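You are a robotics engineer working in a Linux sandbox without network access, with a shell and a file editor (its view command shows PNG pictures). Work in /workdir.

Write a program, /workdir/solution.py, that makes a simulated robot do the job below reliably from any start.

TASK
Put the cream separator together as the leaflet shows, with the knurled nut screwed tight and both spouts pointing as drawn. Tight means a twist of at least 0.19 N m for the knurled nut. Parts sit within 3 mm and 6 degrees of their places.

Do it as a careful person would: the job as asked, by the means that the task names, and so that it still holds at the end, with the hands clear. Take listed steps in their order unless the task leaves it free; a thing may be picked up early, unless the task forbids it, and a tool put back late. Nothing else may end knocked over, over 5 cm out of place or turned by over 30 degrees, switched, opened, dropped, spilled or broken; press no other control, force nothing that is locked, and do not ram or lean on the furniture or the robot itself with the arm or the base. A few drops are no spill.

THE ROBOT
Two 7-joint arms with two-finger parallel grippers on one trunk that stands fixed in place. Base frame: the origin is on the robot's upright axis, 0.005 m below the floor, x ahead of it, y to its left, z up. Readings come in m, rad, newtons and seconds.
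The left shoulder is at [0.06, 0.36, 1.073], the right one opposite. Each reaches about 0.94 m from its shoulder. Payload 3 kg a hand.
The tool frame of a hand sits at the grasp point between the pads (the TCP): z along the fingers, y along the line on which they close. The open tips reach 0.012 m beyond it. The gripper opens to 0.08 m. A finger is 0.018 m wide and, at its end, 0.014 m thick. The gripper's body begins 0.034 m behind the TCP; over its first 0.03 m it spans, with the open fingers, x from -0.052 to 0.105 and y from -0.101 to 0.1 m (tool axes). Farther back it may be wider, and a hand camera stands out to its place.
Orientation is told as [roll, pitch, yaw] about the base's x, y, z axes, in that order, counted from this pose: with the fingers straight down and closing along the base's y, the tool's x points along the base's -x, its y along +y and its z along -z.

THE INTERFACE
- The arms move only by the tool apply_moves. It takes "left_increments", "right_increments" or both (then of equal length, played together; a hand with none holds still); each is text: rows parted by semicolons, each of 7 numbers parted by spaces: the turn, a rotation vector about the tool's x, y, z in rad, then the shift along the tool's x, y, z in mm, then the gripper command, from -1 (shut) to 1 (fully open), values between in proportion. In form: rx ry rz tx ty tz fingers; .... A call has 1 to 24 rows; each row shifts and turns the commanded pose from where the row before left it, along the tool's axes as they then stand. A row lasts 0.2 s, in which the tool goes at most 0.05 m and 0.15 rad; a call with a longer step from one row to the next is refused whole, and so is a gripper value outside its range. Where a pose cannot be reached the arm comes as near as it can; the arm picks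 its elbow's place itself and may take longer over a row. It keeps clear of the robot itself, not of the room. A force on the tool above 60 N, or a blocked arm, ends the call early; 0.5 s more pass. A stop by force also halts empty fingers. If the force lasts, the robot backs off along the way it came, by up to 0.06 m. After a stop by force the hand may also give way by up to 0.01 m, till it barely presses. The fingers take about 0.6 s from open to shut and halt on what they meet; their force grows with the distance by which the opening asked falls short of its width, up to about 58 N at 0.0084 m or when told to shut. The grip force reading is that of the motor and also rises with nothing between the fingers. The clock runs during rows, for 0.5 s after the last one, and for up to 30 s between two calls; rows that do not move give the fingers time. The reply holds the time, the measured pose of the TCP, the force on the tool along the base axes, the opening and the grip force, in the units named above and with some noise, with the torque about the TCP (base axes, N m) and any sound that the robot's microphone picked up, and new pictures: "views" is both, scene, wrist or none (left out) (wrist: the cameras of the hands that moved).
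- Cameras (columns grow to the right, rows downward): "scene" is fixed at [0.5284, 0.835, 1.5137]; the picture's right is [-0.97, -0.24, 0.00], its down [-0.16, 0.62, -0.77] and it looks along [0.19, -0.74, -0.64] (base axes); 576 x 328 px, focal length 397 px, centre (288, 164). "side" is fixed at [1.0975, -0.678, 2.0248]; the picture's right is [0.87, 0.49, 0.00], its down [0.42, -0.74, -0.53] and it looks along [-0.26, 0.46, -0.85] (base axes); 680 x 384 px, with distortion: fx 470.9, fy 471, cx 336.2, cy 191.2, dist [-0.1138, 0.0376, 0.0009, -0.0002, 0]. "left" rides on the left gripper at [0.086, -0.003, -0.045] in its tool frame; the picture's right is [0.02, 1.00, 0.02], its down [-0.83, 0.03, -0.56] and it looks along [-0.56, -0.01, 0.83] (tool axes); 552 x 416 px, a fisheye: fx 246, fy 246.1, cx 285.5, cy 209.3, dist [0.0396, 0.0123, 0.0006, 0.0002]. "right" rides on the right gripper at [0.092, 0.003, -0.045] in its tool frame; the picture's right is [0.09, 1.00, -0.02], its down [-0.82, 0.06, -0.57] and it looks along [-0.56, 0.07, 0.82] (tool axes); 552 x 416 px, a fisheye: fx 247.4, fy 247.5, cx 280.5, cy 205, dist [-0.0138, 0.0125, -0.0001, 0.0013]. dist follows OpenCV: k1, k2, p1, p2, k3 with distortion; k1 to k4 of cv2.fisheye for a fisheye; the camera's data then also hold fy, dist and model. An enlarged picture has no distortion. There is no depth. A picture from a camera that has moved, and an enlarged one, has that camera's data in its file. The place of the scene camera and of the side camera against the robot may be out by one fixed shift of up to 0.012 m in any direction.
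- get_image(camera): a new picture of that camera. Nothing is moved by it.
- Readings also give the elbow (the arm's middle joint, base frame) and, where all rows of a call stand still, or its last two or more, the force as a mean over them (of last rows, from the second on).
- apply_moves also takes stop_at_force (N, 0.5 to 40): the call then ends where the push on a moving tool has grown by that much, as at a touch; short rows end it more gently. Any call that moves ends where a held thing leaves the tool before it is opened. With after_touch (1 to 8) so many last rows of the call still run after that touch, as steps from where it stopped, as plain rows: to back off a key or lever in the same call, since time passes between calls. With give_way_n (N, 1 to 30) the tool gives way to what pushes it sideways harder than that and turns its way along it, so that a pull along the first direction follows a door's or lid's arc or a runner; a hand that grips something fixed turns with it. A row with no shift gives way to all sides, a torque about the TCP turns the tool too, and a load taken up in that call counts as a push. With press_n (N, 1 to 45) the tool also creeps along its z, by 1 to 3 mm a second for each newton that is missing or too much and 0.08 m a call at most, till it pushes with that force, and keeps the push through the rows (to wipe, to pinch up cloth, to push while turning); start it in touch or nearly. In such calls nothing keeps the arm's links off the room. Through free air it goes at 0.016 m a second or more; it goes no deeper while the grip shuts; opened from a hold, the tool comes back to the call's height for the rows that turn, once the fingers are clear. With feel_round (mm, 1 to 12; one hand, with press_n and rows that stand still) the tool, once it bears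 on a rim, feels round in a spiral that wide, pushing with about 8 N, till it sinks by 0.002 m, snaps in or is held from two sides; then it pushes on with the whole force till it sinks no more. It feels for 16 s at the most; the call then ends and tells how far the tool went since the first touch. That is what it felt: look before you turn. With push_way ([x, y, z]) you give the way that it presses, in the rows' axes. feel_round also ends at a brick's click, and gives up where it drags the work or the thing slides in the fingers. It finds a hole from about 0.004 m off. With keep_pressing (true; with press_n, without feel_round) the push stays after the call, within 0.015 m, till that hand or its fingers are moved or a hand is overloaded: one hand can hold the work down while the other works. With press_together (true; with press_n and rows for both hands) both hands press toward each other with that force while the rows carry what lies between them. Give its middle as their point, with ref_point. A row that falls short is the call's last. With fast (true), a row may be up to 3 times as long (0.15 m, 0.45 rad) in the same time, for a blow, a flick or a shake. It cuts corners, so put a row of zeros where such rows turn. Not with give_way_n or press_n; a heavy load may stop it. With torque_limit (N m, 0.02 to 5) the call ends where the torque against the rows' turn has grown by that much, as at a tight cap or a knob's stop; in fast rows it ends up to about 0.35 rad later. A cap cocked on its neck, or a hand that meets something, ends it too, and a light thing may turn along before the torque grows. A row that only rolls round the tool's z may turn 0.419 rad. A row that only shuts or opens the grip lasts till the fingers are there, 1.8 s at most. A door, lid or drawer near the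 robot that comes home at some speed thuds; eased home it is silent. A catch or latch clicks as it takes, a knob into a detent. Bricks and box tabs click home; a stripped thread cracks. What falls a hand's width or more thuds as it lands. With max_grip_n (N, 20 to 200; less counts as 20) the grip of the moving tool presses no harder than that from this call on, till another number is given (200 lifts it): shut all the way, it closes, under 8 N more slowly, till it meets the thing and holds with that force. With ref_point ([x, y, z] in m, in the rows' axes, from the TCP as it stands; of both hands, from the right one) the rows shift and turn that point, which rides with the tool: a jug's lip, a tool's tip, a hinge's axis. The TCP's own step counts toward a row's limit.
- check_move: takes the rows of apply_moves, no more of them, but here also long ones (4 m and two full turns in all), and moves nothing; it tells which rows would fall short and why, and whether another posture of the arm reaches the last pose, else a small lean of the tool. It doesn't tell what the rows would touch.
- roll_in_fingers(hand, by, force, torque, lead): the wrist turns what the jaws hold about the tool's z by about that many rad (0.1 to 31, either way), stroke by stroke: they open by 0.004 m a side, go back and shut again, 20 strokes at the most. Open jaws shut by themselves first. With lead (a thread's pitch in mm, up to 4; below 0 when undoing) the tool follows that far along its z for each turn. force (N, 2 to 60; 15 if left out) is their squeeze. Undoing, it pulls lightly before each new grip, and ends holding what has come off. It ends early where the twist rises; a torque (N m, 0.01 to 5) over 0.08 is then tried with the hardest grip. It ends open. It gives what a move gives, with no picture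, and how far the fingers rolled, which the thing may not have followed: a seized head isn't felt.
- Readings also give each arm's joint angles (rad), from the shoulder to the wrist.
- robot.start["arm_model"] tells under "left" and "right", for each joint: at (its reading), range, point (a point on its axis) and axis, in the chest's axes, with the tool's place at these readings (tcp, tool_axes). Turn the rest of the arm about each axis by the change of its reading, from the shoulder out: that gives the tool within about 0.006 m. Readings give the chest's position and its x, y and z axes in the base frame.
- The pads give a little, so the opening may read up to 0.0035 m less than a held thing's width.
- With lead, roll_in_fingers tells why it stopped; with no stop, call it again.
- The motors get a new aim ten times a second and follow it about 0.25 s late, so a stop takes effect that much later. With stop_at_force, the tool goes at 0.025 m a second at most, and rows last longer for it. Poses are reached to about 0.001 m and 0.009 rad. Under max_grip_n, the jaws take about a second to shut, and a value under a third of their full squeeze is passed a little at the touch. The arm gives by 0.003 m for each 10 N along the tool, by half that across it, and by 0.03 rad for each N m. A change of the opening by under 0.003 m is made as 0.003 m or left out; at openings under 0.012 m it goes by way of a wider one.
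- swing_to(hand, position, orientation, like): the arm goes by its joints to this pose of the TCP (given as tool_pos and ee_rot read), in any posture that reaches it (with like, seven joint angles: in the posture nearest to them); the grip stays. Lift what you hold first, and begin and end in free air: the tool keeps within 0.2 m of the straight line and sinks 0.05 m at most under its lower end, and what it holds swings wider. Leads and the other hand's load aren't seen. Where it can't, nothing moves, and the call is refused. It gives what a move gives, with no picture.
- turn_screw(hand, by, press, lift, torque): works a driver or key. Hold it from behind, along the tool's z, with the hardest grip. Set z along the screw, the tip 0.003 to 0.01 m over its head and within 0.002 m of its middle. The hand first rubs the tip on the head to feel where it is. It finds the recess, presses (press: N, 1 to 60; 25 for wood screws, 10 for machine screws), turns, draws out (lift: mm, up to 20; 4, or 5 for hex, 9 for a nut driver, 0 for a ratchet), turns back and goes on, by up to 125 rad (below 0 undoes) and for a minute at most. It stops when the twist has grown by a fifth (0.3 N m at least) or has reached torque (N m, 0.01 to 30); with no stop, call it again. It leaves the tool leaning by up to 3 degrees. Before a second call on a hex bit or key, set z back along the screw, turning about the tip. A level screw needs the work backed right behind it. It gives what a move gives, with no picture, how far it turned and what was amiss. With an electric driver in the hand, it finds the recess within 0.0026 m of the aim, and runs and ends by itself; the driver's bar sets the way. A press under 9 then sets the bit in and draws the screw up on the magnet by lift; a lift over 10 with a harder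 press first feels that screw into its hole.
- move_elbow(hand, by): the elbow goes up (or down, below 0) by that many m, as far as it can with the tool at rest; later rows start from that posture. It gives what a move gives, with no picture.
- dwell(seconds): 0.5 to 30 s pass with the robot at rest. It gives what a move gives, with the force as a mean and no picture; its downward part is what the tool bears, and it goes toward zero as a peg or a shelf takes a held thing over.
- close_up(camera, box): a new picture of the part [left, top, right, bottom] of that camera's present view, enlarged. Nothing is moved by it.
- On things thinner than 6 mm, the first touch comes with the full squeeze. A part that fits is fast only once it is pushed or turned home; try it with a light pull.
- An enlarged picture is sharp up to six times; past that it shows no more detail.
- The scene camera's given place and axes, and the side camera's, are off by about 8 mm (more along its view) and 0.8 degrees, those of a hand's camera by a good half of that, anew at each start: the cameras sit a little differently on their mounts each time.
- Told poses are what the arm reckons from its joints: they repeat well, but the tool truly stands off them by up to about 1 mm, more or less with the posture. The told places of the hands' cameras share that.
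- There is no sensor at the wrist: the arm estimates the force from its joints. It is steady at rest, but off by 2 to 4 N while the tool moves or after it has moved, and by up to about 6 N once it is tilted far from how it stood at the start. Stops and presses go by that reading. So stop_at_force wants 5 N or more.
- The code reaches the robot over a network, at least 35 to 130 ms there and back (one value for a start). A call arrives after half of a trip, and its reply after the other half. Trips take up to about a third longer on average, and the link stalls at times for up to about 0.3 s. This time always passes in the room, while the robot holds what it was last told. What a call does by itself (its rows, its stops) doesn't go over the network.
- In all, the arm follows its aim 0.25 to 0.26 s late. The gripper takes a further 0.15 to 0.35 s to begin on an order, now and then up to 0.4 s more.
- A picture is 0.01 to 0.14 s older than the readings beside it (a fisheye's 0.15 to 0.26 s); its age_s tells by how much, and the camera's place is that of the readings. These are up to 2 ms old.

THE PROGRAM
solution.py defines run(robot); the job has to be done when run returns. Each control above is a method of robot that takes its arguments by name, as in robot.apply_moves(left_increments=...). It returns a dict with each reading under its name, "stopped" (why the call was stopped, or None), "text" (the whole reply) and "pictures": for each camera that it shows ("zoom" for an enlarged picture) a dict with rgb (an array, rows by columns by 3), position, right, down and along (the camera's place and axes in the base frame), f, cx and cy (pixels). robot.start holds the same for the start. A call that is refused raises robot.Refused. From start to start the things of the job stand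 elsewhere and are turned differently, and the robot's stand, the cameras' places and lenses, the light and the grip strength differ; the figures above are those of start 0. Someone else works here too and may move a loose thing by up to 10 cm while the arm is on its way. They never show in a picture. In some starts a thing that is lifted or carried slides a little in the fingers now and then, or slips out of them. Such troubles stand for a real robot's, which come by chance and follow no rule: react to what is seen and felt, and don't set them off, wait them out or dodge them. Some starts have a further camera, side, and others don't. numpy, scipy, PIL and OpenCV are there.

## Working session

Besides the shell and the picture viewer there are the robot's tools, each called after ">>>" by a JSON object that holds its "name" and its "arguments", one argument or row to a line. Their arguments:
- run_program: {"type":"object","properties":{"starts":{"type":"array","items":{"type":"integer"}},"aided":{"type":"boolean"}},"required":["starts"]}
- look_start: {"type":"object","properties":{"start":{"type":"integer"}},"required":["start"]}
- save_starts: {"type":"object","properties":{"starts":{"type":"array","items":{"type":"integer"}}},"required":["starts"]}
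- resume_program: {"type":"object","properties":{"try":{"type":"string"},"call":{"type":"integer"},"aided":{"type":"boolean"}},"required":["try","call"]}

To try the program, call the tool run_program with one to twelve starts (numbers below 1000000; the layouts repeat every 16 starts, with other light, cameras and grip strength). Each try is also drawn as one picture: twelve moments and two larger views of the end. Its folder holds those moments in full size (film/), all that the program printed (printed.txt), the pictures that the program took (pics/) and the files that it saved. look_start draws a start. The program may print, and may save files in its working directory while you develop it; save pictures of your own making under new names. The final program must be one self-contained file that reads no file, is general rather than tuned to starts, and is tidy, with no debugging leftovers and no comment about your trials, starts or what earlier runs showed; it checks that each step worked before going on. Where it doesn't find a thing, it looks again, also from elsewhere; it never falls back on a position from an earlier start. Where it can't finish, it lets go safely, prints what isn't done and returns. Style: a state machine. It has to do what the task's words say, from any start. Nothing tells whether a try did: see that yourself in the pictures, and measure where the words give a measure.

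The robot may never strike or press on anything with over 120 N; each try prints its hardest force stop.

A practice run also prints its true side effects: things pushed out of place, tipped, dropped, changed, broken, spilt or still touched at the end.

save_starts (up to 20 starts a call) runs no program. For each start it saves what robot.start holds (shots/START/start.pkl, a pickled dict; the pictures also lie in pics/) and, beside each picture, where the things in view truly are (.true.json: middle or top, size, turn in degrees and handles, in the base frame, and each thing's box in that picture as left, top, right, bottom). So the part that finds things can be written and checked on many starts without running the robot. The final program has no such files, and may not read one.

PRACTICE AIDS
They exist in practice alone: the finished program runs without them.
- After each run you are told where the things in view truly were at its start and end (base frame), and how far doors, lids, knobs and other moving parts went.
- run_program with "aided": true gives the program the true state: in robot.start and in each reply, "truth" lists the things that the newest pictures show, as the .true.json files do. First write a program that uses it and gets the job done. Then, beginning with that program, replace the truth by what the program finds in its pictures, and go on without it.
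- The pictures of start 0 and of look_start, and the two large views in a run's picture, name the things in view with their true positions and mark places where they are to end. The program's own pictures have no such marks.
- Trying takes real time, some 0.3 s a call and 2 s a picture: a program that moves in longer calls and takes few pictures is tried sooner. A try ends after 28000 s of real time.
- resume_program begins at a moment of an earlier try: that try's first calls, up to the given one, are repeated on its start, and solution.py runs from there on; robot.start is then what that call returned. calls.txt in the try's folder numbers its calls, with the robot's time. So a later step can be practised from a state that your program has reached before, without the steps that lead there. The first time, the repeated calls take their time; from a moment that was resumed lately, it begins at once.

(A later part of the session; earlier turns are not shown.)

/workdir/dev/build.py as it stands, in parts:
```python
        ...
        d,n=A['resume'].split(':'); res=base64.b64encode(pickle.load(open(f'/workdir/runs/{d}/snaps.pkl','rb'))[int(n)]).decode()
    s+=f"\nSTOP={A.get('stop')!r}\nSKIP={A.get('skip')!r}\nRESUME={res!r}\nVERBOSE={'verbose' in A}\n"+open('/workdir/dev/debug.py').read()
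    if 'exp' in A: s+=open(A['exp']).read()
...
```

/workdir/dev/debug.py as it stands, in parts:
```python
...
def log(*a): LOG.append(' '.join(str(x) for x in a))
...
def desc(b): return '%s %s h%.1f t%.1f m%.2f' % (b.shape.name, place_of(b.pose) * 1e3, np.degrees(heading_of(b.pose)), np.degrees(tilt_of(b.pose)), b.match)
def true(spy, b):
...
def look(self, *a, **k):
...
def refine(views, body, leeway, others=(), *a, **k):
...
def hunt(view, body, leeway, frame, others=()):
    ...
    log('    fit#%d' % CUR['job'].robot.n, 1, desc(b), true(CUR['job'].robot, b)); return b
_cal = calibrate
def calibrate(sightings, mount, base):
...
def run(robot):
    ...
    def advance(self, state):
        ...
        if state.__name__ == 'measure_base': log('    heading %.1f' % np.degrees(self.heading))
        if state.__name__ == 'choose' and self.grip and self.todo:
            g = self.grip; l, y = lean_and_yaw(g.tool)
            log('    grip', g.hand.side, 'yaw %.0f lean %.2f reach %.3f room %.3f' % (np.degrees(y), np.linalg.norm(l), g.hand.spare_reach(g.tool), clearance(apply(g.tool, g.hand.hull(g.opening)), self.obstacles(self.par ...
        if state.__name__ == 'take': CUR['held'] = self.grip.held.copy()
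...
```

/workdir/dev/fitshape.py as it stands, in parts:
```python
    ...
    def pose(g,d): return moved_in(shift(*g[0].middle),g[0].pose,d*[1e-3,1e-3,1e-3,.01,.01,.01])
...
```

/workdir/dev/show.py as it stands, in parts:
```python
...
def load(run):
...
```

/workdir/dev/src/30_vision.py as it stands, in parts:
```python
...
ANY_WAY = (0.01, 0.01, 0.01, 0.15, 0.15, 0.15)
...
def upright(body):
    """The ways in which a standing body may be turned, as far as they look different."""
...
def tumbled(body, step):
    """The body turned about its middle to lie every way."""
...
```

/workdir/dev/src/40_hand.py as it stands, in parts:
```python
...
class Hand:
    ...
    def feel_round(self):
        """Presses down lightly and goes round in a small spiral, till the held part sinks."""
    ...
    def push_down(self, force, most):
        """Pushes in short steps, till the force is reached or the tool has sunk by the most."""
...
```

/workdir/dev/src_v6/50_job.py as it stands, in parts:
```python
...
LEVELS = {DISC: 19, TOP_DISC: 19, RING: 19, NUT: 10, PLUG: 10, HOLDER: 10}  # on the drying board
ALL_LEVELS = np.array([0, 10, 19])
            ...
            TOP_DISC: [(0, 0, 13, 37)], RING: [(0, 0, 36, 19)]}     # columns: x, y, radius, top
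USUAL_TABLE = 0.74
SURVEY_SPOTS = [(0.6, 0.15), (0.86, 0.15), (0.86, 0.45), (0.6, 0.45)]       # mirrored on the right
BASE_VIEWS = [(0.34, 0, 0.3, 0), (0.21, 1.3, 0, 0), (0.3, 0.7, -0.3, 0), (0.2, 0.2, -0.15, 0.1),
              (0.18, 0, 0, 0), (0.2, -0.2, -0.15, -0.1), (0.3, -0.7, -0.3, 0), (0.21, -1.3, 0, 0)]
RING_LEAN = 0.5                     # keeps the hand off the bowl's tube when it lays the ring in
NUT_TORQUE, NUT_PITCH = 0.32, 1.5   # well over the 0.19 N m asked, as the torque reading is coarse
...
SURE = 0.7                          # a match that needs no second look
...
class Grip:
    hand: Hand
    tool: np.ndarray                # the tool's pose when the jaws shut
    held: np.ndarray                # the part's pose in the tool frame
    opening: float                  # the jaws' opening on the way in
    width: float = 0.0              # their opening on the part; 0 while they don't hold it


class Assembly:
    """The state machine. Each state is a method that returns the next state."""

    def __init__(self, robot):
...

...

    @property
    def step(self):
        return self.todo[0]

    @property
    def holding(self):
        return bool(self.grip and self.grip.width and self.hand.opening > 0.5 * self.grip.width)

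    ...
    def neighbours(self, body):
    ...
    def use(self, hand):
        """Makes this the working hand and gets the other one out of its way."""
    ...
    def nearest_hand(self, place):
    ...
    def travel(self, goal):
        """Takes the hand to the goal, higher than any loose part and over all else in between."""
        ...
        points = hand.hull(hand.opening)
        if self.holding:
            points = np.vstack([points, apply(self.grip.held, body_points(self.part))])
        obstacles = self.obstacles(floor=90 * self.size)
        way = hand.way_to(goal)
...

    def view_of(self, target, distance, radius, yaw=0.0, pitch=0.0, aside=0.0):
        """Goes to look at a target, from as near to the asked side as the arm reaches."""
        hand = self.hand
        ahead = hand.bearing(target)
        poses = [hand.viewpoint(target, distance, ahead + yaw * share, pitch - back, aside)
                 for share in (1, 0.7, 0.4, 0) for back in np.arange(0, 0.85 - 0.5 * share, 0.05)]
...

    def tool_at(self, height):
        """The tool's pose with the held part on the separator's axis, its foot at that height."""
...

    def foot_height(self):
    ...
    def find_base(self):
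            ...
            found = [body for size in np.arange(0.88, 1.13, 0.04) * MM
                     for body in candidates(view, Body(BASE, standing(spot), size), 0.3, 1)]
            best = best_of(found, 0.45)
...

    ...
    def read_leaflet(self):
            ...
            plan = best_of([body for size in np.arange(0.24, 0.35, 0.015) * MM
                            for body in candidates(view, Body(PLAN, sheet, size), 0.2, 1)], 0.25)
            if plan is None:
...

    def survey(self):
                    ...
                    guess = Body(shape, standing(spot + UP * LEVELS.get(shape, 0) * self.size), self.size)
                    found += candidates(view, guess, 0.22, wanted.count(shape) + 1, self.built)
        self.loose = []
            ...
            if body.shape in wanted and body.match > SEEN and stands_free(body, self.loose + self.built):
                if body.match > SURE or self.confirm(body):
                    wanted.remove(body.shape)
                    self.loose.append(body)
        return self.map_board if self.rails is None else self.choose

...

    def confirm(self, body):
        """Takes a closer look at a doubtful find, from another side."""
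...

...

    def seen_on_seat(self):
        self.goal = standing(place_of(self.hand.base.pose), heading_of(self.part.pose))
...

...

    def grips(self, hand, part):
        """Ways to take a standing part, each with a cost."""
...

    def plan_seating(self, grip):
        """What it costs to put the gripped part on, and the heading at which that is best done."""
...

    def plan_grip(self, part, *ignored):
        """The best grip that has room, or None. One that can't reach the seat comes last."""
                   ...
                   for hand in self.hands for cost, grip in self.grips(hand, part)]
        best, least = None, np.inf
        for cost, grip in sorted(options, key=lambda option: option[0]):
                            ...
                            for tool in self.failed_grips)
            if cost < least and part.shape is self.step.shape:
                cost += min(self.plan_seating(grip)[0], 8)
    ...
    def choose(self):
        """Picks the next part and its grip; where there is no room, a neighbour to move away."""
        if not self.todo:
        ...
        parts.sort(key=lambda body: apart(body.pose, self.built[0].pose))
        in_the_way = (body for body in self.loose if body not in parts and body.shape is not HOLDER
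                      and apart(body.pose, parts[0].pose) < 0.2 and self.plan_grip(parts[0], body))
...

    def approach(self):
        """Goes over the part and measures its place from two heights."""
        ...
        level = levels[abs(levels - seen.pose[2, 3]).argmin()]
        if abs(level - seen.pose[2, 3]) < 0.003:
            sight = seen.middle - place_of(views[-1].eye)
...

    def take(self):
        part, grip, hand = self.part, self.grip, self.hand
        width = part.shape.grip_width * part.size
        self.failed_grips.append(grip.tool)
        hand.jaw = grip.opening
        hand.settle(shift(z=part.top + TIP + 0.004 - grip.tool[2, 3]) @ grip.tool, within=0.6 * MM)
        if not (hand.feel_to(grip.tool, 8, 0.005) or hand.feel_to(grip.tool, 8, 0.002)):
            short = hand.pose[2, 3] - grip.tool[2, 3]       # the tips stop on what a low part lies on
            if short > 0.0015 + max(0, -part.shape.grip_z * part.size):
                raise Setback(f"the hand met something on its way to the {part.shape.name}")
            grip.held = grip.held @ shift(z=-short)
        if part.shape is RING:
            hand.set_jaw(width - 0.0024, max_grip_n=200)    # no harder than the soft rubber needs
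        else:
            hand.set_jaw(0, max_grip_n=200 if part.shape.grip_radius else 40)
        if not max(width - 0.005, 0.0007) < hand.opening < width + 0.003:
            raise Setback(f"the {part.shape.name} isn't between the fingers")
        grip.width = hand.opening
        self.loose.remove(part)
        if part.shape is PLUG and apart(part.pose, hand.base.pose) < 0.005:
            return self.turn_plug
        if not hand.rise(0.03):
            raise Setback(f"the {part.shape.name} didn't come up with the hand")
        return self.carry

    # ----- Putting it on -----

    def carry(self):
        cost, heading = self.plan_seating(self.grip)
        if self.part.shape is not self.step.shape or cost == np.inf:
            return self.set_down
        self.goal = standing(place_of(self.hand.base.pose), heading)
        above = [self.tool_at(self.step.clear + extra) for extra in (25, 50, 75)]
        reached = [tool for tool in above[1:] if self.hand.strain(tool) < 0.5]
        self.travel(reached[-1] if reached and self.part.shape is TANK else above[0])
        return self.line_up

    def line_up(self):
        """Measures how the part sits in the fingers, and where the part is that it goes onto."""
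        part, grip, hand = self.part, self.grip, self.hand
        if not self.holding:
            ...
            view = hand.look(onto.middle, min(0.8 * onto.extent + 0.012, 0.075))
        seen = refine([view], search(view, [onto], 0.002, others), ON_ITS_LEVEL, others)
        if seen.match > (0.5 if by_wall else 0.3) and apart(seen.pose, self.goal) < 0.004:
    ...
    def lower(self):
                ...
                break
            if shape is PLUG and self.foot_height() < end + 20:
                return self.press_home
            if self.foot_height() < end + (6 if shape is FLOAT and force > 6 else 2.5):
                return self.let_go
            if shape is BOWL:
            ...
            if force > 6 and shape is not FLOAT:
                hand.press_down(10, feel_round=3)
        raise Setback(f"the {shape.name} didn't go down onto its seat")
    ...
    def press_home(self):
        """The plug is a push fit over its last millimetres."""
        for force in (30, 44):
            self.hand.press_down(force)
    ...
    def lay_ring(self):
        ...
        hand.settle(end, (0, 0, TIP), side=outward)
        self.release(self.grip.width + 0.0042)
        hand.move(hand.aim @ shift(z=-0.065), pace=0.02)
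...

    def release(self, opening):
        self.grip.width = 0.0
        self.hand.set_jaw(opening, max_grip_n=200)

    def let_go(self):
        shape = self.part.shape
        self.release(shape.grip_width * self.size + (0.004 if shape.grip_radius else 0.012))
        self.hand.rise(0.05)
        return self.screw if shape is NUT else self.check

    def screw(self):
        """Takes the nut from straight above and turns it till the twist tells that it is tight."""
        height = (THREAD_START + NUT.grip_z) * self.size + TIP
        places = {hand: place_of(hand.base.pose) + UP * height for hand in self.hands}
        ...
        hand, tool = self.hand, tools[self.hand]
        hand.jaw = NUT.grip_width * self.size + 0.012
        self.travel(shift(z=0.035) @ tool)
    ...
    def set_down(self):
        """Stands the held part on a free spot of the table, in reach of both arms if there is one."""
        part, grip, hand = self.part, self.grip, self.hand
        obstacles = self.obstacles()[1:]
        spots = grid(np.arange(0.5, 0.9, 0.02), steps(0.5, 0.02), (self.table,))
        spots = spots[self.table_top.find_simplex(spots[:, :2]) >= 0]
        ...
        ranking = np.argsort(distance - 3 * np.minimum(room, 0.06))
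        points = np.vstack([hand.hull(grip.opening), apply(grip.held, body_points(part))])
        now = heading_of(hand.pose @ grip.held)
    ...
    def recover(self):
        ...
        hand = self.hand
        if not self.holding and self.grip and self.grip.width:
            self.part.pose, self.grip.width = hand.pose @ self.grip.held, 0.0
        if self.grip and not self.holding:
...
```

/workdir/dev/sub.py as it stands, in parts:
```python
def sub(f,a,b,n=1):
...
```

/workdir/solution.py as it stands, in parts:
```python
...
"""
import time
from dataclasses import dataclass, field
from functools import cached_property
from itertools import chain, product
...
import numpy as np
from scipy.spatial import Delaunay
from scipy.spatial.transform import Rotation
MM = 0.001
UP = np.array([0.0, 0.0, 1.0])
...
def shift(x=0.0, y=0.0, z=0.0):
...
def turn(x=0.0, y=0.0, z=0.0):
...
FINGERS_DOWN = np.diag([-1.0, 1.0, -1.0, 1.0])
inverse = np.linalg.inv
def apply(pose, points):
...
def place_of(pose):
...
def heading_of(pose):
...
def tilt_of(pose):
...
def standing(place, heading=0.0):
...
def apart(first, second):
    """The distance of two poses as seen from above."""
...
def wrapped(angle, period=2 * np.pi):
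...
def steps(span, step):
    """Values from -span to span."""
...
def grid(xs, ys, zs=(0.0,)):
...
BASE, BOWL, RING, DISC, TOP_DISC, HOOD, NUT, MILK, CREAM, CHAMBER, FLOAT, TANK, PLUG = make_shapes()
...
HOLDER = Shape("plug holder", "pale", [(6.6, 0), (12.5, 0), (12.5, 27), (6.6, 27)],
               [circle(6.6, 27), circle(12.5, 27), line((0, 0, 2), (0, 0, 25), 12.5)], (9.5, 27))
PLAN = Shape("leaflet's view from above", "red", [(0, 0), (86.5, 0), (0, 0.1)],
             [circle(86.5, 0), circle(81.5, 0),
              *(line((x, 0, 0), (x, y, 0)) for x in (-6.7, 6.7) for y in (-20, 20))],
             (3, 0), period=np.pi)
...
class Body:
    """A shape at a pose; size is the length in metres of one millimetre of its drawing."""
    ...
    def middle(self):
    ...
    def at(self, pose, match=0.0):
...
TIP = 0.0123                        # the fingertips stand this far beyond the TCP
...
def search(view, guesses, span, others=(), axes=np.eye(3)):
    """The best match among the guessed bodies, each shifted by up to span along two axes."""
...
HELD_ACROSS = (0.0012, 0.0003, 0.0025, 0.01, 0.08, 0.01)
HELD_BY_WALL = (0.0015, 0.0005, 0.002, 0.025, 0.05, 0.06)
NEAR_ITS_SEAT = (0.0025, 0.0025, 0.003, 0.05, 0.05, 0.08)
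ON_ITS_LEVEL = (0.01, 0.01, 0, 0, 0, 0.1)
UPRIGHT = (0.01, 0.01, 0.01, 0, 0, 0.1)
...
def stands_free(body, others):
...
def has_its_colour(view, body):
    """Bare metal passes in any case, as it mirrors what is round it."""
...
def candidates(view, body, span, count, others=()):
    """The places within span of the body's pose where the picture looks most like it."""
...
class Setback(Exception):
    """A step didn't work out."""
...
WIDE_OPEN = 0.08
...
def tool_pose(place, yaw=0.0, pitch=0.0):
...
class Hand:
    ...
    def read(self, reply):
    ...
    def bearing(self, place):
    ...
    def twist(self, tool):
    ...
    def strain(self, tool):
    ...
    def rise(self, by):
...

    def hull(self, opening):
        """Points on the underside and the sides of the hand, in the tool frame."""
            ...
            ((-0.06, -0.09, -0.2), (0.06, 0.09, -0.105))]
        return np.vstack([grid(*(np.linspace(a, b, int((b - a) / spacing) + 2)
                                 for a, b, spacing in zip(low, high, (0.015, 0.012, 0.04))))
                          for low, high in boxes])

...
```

```bash
cd /workdir/dev && python3 - <<'E'
from sub import sub
def repl(a,b,new):
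    s=open('src/50_job.py').read(); i=s.index(a); j=s.index(b,i); open('src/50_job.py','w').write(s[:i]+new+s[j:])
repl('''    hand: Hand
''','''

class Assembly''','''    hand: Hand
    hold: Hold
    tool: np.ndarray                # the tool's pose when the jaws shut
    held: np.ndarray                # the part's pose in the tool frame
    opening: float                  # the jaws' opening on the way in
    least: float = None             # set while they are shut on the part: any narrower, they're empty
''')
sub('50','''        return bool(self.grip and self.grip.width and self.hand.opening > 0.5 * self.grip.width)''',
'''        grip = self.grip
        return bool(grip and grip.least is not None and grip.hand.opening >= grip.least)''')
sub('50','''        if self.holding:
            points = np.vstack([points, apply(self.grip.held, body_points(self.part))])''','''        if self.holding and self.grip.hand is hand:
            points = np.vstack([points, apply(self.grip.held, self.part.hull)])''')
repl('''        ahead = hand.bearing(target)
''','''    def tool_at''','''        hand.jaw, obstacles = WIDE_OPEN, self.obstacles()
        for more, share in product((0, 0.07, 0.15, 0.25), (1, 0.7, 0.4, 0)):
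            for back in np.arange(0, 0.85 - 0.5 * share, 0.05):
                tool = hand.viewpoint(target, distance + more, hand.bearing(target) + yaw * share,
                                      pitch - back, aside)
                if hand.strain(tool) < 0.6 and hand.room(tool, WIDE_OPEN, obstacles) > 0.015:
                    self.travel(tool)
                    return hand.look(target, radius)
        raise Setback(f"the {hand.side} hand can't get a view of the place")

''')
sub('50','candidates(view, Body(BASE, standing(spot), size), 0.3, 1)','candidates(view, [Body(BASE, standing(spot), size)], 0.3, 1)')
sub('50','candidates(view, Body(PLAN, sheet, size), 0.2, 1)','candidates(view, [Body(PLAN, sheet, size)], 0.2, 1)')
sub('50','candidates(view, guess, 0.22, wanted.count(shape) + 1, self.built)','candidates(view, upright(guess), 0.22, 8 if shape in LEVELS else 2, self.built)')
sub('50','''                if body.match > SURE or self.confirm(body):
                    wanted.remove(body.shape)
                    self.loose.append(body)
''','''                seen = body if body.match > SURE else self.confirm([body])
                if seen:
                    wanted.remove(seen.shape)
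                    self.loose.append(seen)
''')
repl('''    def confirm(self, body):''','''    def seen_on_seat''','''    def confirm(self, guesses):
        """Looks at a doubtful find from two sides. Gives it as it lies, or None if it isn't there."""
        body = guesses[0]
        self.use(self.nearest_hand(body.middle))
        views = [self.view_of(body.middle, 0.2 + body.extent, body.extent + 0.03, yaw + 0.1 * self.setbacks)
                 for yaw in (0.6, -1.0)]
        others = self.neighbours(body)
        seen = locate(views, guesses, others)
        if tilt_of(seen.pose) < 0.1:
            stands = refine(views, seen.at(standing(place_of(seen.pose), heading_of(seen.pose))), UPRIGHT, others)
            seen = stands if stands.match > seen.match - 0.05 else seen
        return seen if seen.match > 0.48 and has_its_colour(views[0], seen) else None

    def look_for(self):
        """Looks for the part that is due: round its last place first, then all over the table."""
        shape = self.step.shape
        spots = [np.array([x, y * side, self.table]) for x, y in SURVEY_SPOTS for side in (-1, 1)]
        if self.part and self.part.shape is shape:
            spots.insert(0, np.array([*self.part.middle[:2], self.table]))
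            self.loose = [body for body in self.loose if body is not self.part]
            if apart(self.part.pose, self.hand.base.pose) < 0.1 and self.seen_on_seat():
                return self.check
        for spot in sorted(spots, key=lambda spot: np.linalg.norm(spot - spots[0])):
            self.use(self.nearest_hand(spot))
            view = self.view_of(spot + UP * 0.02, 0.42, 0.19, 0.5 * np.sin(2 * self.setbacks - 2), 0.25)
            for guesses in self.likely_finds(view, Body(shape, standing(spot), self.size)):
                seen = self.confirm(guesses)
                if seen and stands_free(seen, self.loose + self.built):
                    self.part = seen
                    self.loose.append(seen)
                    return self.choose
        raise Setback(f"the {shape.name} wasn't found")

    def likely_finds(self, view, body):
        """Guesses at a lost part, place by place: first as standing, then as fallen over."""
        stood = [guess for level in ALL_LEVELS * self.size
                 for guess in upright(body.at(shift(z=level) @ body.pose))]
        fallen = [guess.at(shift(z=self.table + 0.005 - guess.bottom) @ guess.pose)
                  for guess in tumbled(body, 0.35)]
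        for guesses, leeway, least in ((stood, ON_ITS_LEVEL, 0.55), (fallen, ANY_WAY, 0.4)):
            found = [find for find in candidates(view, guesses, 0.2, 12, self.built, leeway)
                     if find.match > least and stands_free(find, self.loose + self.built)]
            for find in sorted(found, key=lambda find: -find.match)[:2]:
                yield [find] + tumbled(find, 0.26) * (guesses is fallen)

''')
sub('20','''    @property
    def top(self):''','''    @property
    def bottom(self):
        return apply(self.pose, self.hull)[:, 2].min()

    @property
    def top(self):''')
repl('''    def grips(self, hand, part):''','''    def plan_seating''','''    def grips(self, hand, part, hold, yaws):
        """Ways to take a part by a hold, each with a cost. The yaws turn about the part's axis."""
        shape = part.shape
        opening = min(WIDE_OPEN, hold.width * part.size + (0.012 if shape is RING else 0.016))
        fingers = shift(z=TIP) @ FINGERS_DOWN

        def grip(taken, carried):
            return Grip(hand, hold, part.pose @ taken, inverse(carried), opening)

        for yaw in (0, np.pi) if shape is PLUG and not hold.angle else yaws:
            centre = standing(UP * hold.z * part.size, yaw) @ turn(y=-hold.angle)
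            if not hold.radius:
                for lean in steps(shape.lean, 0.075):
                    height = TIP * np.cos(lean) + 0.008 * abs(np.sin(lean)) - 0.006 * np.sin(hold.angle)
                    tool = centre @ shift(z=height) @ turn(y=lean) @ FINGERS_DOWN
                    yield 3 * abs(lean), grip(tool, tool)
                continue
            for side in (-1, 1):
                wall = centre @ shift(y=side * hold.radius * part.size)
                if shape is RING:
                    over_rails = abs(np.cos(heading_of(part.pose) + yaw - self.rails)) > 0.05
                    yield 1.5 * over_rails, grip(wall @ fingers, wall @ turn(x=-side * RING_LEAN) @ fingers)
                elif not shape.period or abs(wrapped(yaw + side * np.pi / 2)) > 0.55:
                    for lean in np.arange(0, 0.31, 0.05):
                        yield 12 * lean, grip(wall @ turn(x=-side * lean) @ fingers, wall @ fingers)

''')
repl('''    def plan_grip(self, part, *ignored):''','''        best, least = None''','''    def plan_grip(self, part, obstacles):
        """The best grip that has room, or None. One that can't reach the seat comes last."""
        obstacles = obstacles[gaps(part.middle[None], obstacles)[0][0] < 0.35]
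        tilt = tilt_of(part.pose)
        yaws = ALL_ROUND + self.rails - heading_of(part.pose)
        if tilt > 0.2:                                      # the jaws are to close along a level line
            yaws = np.arctan2(part.pose[2, 1], part.pose[2, 0]) + ALL_ROUND[abs(np.sin(ALL_ROUND)) < 0.2 / tilt]
        options = [(cost + max(hand.strain(grip.tool), hand.strain(shift(z=0.12) @ grip.tool))
                    + 0.2 * (hand is not self.hand) + 3 * (hold.angle > 0), grip)
                   for hand, hold in product(self.hands, part.shape.holds) if abs(hold.angle - tilt) < 1.2
                   for cost, grip in self.grips(hand, part, hold, yaws) if grip.tool[2, 2] < -0.7]
''')
sub('50','''            if cost < least and part.shape is self.step.shape:''','''            if cost < least and grip.hold is self.step.shape.hold:''')
sub('50','''USUAL_TABLE = 0.74
''','''ALL_ROUND = np.radians(np.arange(0, 360, 7.5))
USUAL_TABLE = 0.74
''')
repl('''        in_the_way = (body''','''    def approach''','''        for part in chain(self.hemmed_in(), parts, self.in_the_way(parts[0])):
            self.part, self.grip = part, self.plan_grip(part, self.obstacles(part))
            if self.grip:
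                return self.approach
        raise Setback(f"the {self.step.shape.name} can't be reached")

    def others_near(self, body):
        return [other for other in self.loose
                if other.shape not in (self.step.shape, HOLDER) and apart(other.pose, body.pose) < 0.2]

    def in_the_way(self, part):
        """Neighbours without which there would be room to take the part."""
        return (body for body in self.others_near(part) if self.plan_grip(part, self.obstacles(part, body)))

    def hemmed_in(self):
        """Loose parts that the next wide part on the separator would leave no room to take."""
        shape, base = self.step.shape, self.built[0]
        seat = standing(apply(base.drawing, UP * self.step.seat), self.heading + self.drawn.get(shape, 0.0))
        obstacles = np.vstack([self.obstacles(*self.loose), columns(Body(shape, seat, self.size))])
        return (body for body in self.others_near(base)
                if shape.radius > BOWL.radius and not self.plan_grip(body, obstacles + (0, 0, 0.003, 0)))

''')
sub('50','''        """Picks the next part and its grip; where there is no room, a neighbour to move away."""''','''        """Picks the next part and its grip, or a part that has to be moved aside first."""''')
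sub('50','''        if abs(level - seen.pose[2, 3]) < 0.003:''','''        if abs(level - seen.pose[2, 3]) < 0.003 and tilt_of(seen.pose) < 0.01:''')
repl('''    def take(self):''','''    # ----- Putting it on''','''    def take(self):
        part, grip, hand = self.part, self.grip, self.hand
        self.failed_grips.append(grip.tool)
        hand.settle(shift(z=part.top + TIP + 0.004 - grip.tool[2, 3]) @ grip.tool, within=0.6 * MM)
        if not (hand.feel_to(grip.tool, 8, 0.005) or hand.feel_to(grip.tool, 8, 0.002)):
            short = hand.pose[2, 3] - grip.tool[2, 3]       # the tips stop on what a low part lies on
            if short > 0.0015 + max(0, -grip.hold.z * part.size) + 0.002 * (tilt_of(part.pose) > 0.01):
                raise Setback(f"the hand met something on its way to the {part.shape.name}")
            grip.held = grip.held @ inverse(part.pose) @ shift(z=-short) @ part.pose
        self.shut(grip)
        self.loose.remove(part)
        if part.shape is PLUG and apart(part.pose, hand.base.pose) < 0.005:
            return self.turn_plug
        if not hand.rise(0.03):
            raise Setback(f"the {part.shape.name} didn't come up with the hand")
        return self.carry

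    def shut(self, grip):
        hand, shape = grip.hand, self.part.shape
        if shape is RING:                                   # too soft to show in the opening
            hand.set_jaw(RING_SQUEEZE, max_grip_n=FULL_GRIP)
            grip.least = -1.0
            return
        hand.set_jaw(0, max_grip_n=FULL_GRIP if grip.hold.radius or shape is PLUG else 40)
        width = grip.hold.width * self.size
        if not max(width - 0.005, 0.0007) < hand.opening < width + 0.003:
            raise Setback(f"the {shape.name} isn't between the fingers")
        grip.least = 0.5 * hand.opening

    def release(self, opening):
        self.grip.least = None
        self.hand.set_jaw(opening, max_grip_n=FULL_GRIP)

    def see_in_hand(self):
        """Measures how the part sits in the fingers. Gives the picture that shows it."""
        part, grip, hand = self.part, self.grip, self.hand
        part.pose = hand.pose @ grip.held
        view = hand.look() if grip.hold.radius else hand.look(part.middle, part.extent + 0.012)
        seen = hunt(view, part, HELD_BY_WALL if grip.hold.radius else HELD_ACROSS, view.tool)
        if seen.match < 0.3 or not self.holding:
            raise Setback(f"the {part.shape.name} isn't seen in the hand")
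        part.pose, grip.held = seen.pose, inverse(view.tool) @ seen.pose
        return view

    def hand_over(self):
        """Holds a part that had fallen over out to the other hand, which takes it by its top."""
        part, giver, given = self.part, self.hand, self.grip
        taker = next(hand for hand in self.hands if hand is not giver)
        lean = tilt_of(FINGERS_DOWN @ given.held) / 2
        tool = turn(x=-giver.outward * lean) @ tool_pose((0, 0, 0), -giver.outward * np.pi / 2)
        meeting = np.array([0.56, 0.0, max(body.top for body in self.built) + 0.16])
        self.travel(shift(*meeting - part.at(tool @ given.held).middle) @ tool)
        self.see_in_hand()
        fingers = KDTree(apply(giver.pose, giver.hull(given.opening, 0.004)))

        def trouble(option):
            cost, grip = option
            gap = fingers.query(apply(grip.tool, taker.hull(grip.opening)))[0].min()
            return cost + taker.strain(grip.tool) + 0.3 * abs(taker.twist(grip.tool)) + 0.02 / min(gap, 0.02)

        grip = min(self.grips(taker, part, part.shape.hold, ALL_ROUND[::2]), key=trouble)[1]
        self.hand, taker.jaw = taker, grip.opening
        self.travel(shift(*0.05 * part.pose[:3, 2]) @ grip.tool)
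        before = taker.aim
        try:
            seen = hunt(taker.look(part.middle, part.extent + 0.015), part, NEAR_ITS_SEAT, shift(*part.middle))
            grip.tool = (seen if seen.match > 0.4 else part).pose @ inverse(grip.held)
            taker.feel_to(grip.tool, 12)
            self.shut(grip)
        except Setback:
            taker.set_jaw(grip.opening)
            taker.move(before)
            self.use(giver)
            raise
        self.grip = grip
        giver.set_jaw(given.opening)
        giver.move(giver.aim @ shift(z=-0.06), pace=0.02)
        self.use(taker)
        return self.carry

''')
sub('50','''        cost, heading = self.plan_seating(self.grip)
''','''        if self.grip.hold.angle:
            return self.hand_over
        cost, heading = self.plan_seating(self.grip)
''')
repl('''        return self.line_up
''','''        seen = refine([view], search(view, [onto]''','''        return self.lay_ring if self.part.shape is RING else self.line_up

    def line_up(self):
        """Measures how the part sits in the fingers, and where the part is that it goes onto."""
        hand, by_wall = self.hand, self.grip.hold.radius > 0
        view = self.see_in_hand()
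        onto = next(body for body in self.built if body.shape is self.step.onto)
        others = [self.part] + [body for body in self.built if body is not onto]
        if not by_wall:
            view = hand.look(onto.middle, min(0.8 * onto.extent + 0.012, 0.075))
''')
sub('50','self.foot_height() < end + 20:','self.foot_height() < end + PLUG_FIT:')
sub('50','hand.press_down(10, feel_round=3)','hand.feel_round()')
repl('''        for force in (30, 44):''','''        return self.let_go''','''        self.hand.push_down(PLUG_PUSH, (self.foot_height() - self.step.seat + 7) * self.size)
''')
sub('50','self.release(self.grip.width + 0.0042)','self.release(RING.hold.width * self.size + 0.002)')
repl('''    def release(self, opening):
        self.grip.width''','''        self.hand.rise(0.05)''','''    def let_go(self):
        hold = self.grip.hold
        self.release(hold.width * self.size + (0.004 if hold.radius else 0.012))
''')
sub('50','return self.screw if shape is NUT else self.check','return self.screw if self.part.shape is NUT else self.check')
sub('50','NUT.grip_z','NUT.hold.z'); sub('50','NUT.grip_width','NUT.hold.width')
sub('50','body_points(part)','part.hull')
sub('50','''        obstacles = self.obstacles()[1:]
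''','''        finished = [*self.built[0].pose[:2, 3], 0.13, self.table + 0.27]
        obstacles = np.vstack([self.obstacles()[1:], finished])
''')
sub('50','''        if not self.holding and self.grip and self.grip.width:
            self.part.pose, self.grip.width = hand.pose @ self.grip.held, 0.0''','''        if not self.holding and self.grip and self.grip.least is not None:
            self.part.pose, self.grip.least = self.grip.hand.pose @ self.grip.held, None''')
sub('50','''RING_LEAN = 0.5  ''','''FULL_GRIP = 200
RING_SQUEEZE = 0.0016
PLUG_FIT, PLUG_PUSH = 23, 50        # the plug is a push fit over so many mm; the push in newtons
RING_LEAN = 0.5  ''')
sub('50','''        """The plug is a push fit over its last millimetres."""
''','')
sub('50','''        if self.holding:
            self.set_down()
        self.use(self.hand)''','''        if self.holding and not self.grip.hold.angle:
            with suppress(Setback):
                self.set_down()
        if self.holding:
            self.hand.feel_to(shift(z=self.table - self.hand.aim[2, 3]) @ self.hand.aim)
            self.release(self.grip.opening)
        self.use(self.hand)''')
sub('10','import time\n','import time\nfrom contextlib import suppress\n')
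sub('10','import Delaunay','import Delaunay, KDTree')
sub('40','''    def hull(self, opening):''','''    def hull(self, opening, spacing=(0.015, 0.012, 0.04)):''')
sub('40','''        return np.vstack([grid(*(np.linspace(a, b, int((b - a) / spacing) + 2)
                                 for a, b, spacing in zip(low, high, (0.015, 0.012, 0.04))))
''','''        return np.vstack([grid(*map(np.linspace, low, high, (np.subtract(high, low) // spacing).astype(int) + 2))
''')
s=open('debug.py').read()
s=s.replace("if state.__name__ == 'choose' and self.grip and self.todo:","if state.__name__ == 'choose' and self.grip and self.todo and self.part and nxt == self.approach:")
s=s.replace("log('    grip', g.hand.side,","log('    grip', self.part.shape.name, g.hand.side,").replace("clearance(apply(g.tool, g.hand.hull(g.opening)), self.obstacles(self.part)[1:])","g.hand.room(g.tool, g.opening, self.obstacles(self.part)[1:])")
s=s.replace("_cal = calibrate","""_locate = locate
def locate(views, guesses, others=()):
    CUR['quiet'] = 1; b = _locate(views, guesses, others); CUR['quiet'] = 0
    for v in views: v.rec['fits'] = [(b.shape.name, b.pose.copy(), b.size, b.match, [])]
    log('    locate#%d' % CUR['job'].robot.n, len(guesses), 'first %.2f' % guesses[0].match, desc(b), true(CUR['job'].robot, b)); return b
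_cal = calibrate""")
open('debug.py','w').write(s)
E
python3 build.py final && python3 -m pyflakes ../solution.py 2>&1 | head; python3 -c "
import pickle; d=pickle.load(open('/workdir/shots/0/start.pkl','rb')); print(d['arm_model']['right']['range'], d['arm_model']['right']['axis'][6])"
```

```text
python3.13: No module named pyflakes
[[-2.86234, 2.86234], [-1.72788, 1.72788], [-2.86234, 2.86234], [0.10472, 3.03687], [-2.86234, 2.86234], [-0.57596, 3.12414], [-3.64774, 2.07694]] [-0.0004, 0.0002, -1.0]
```

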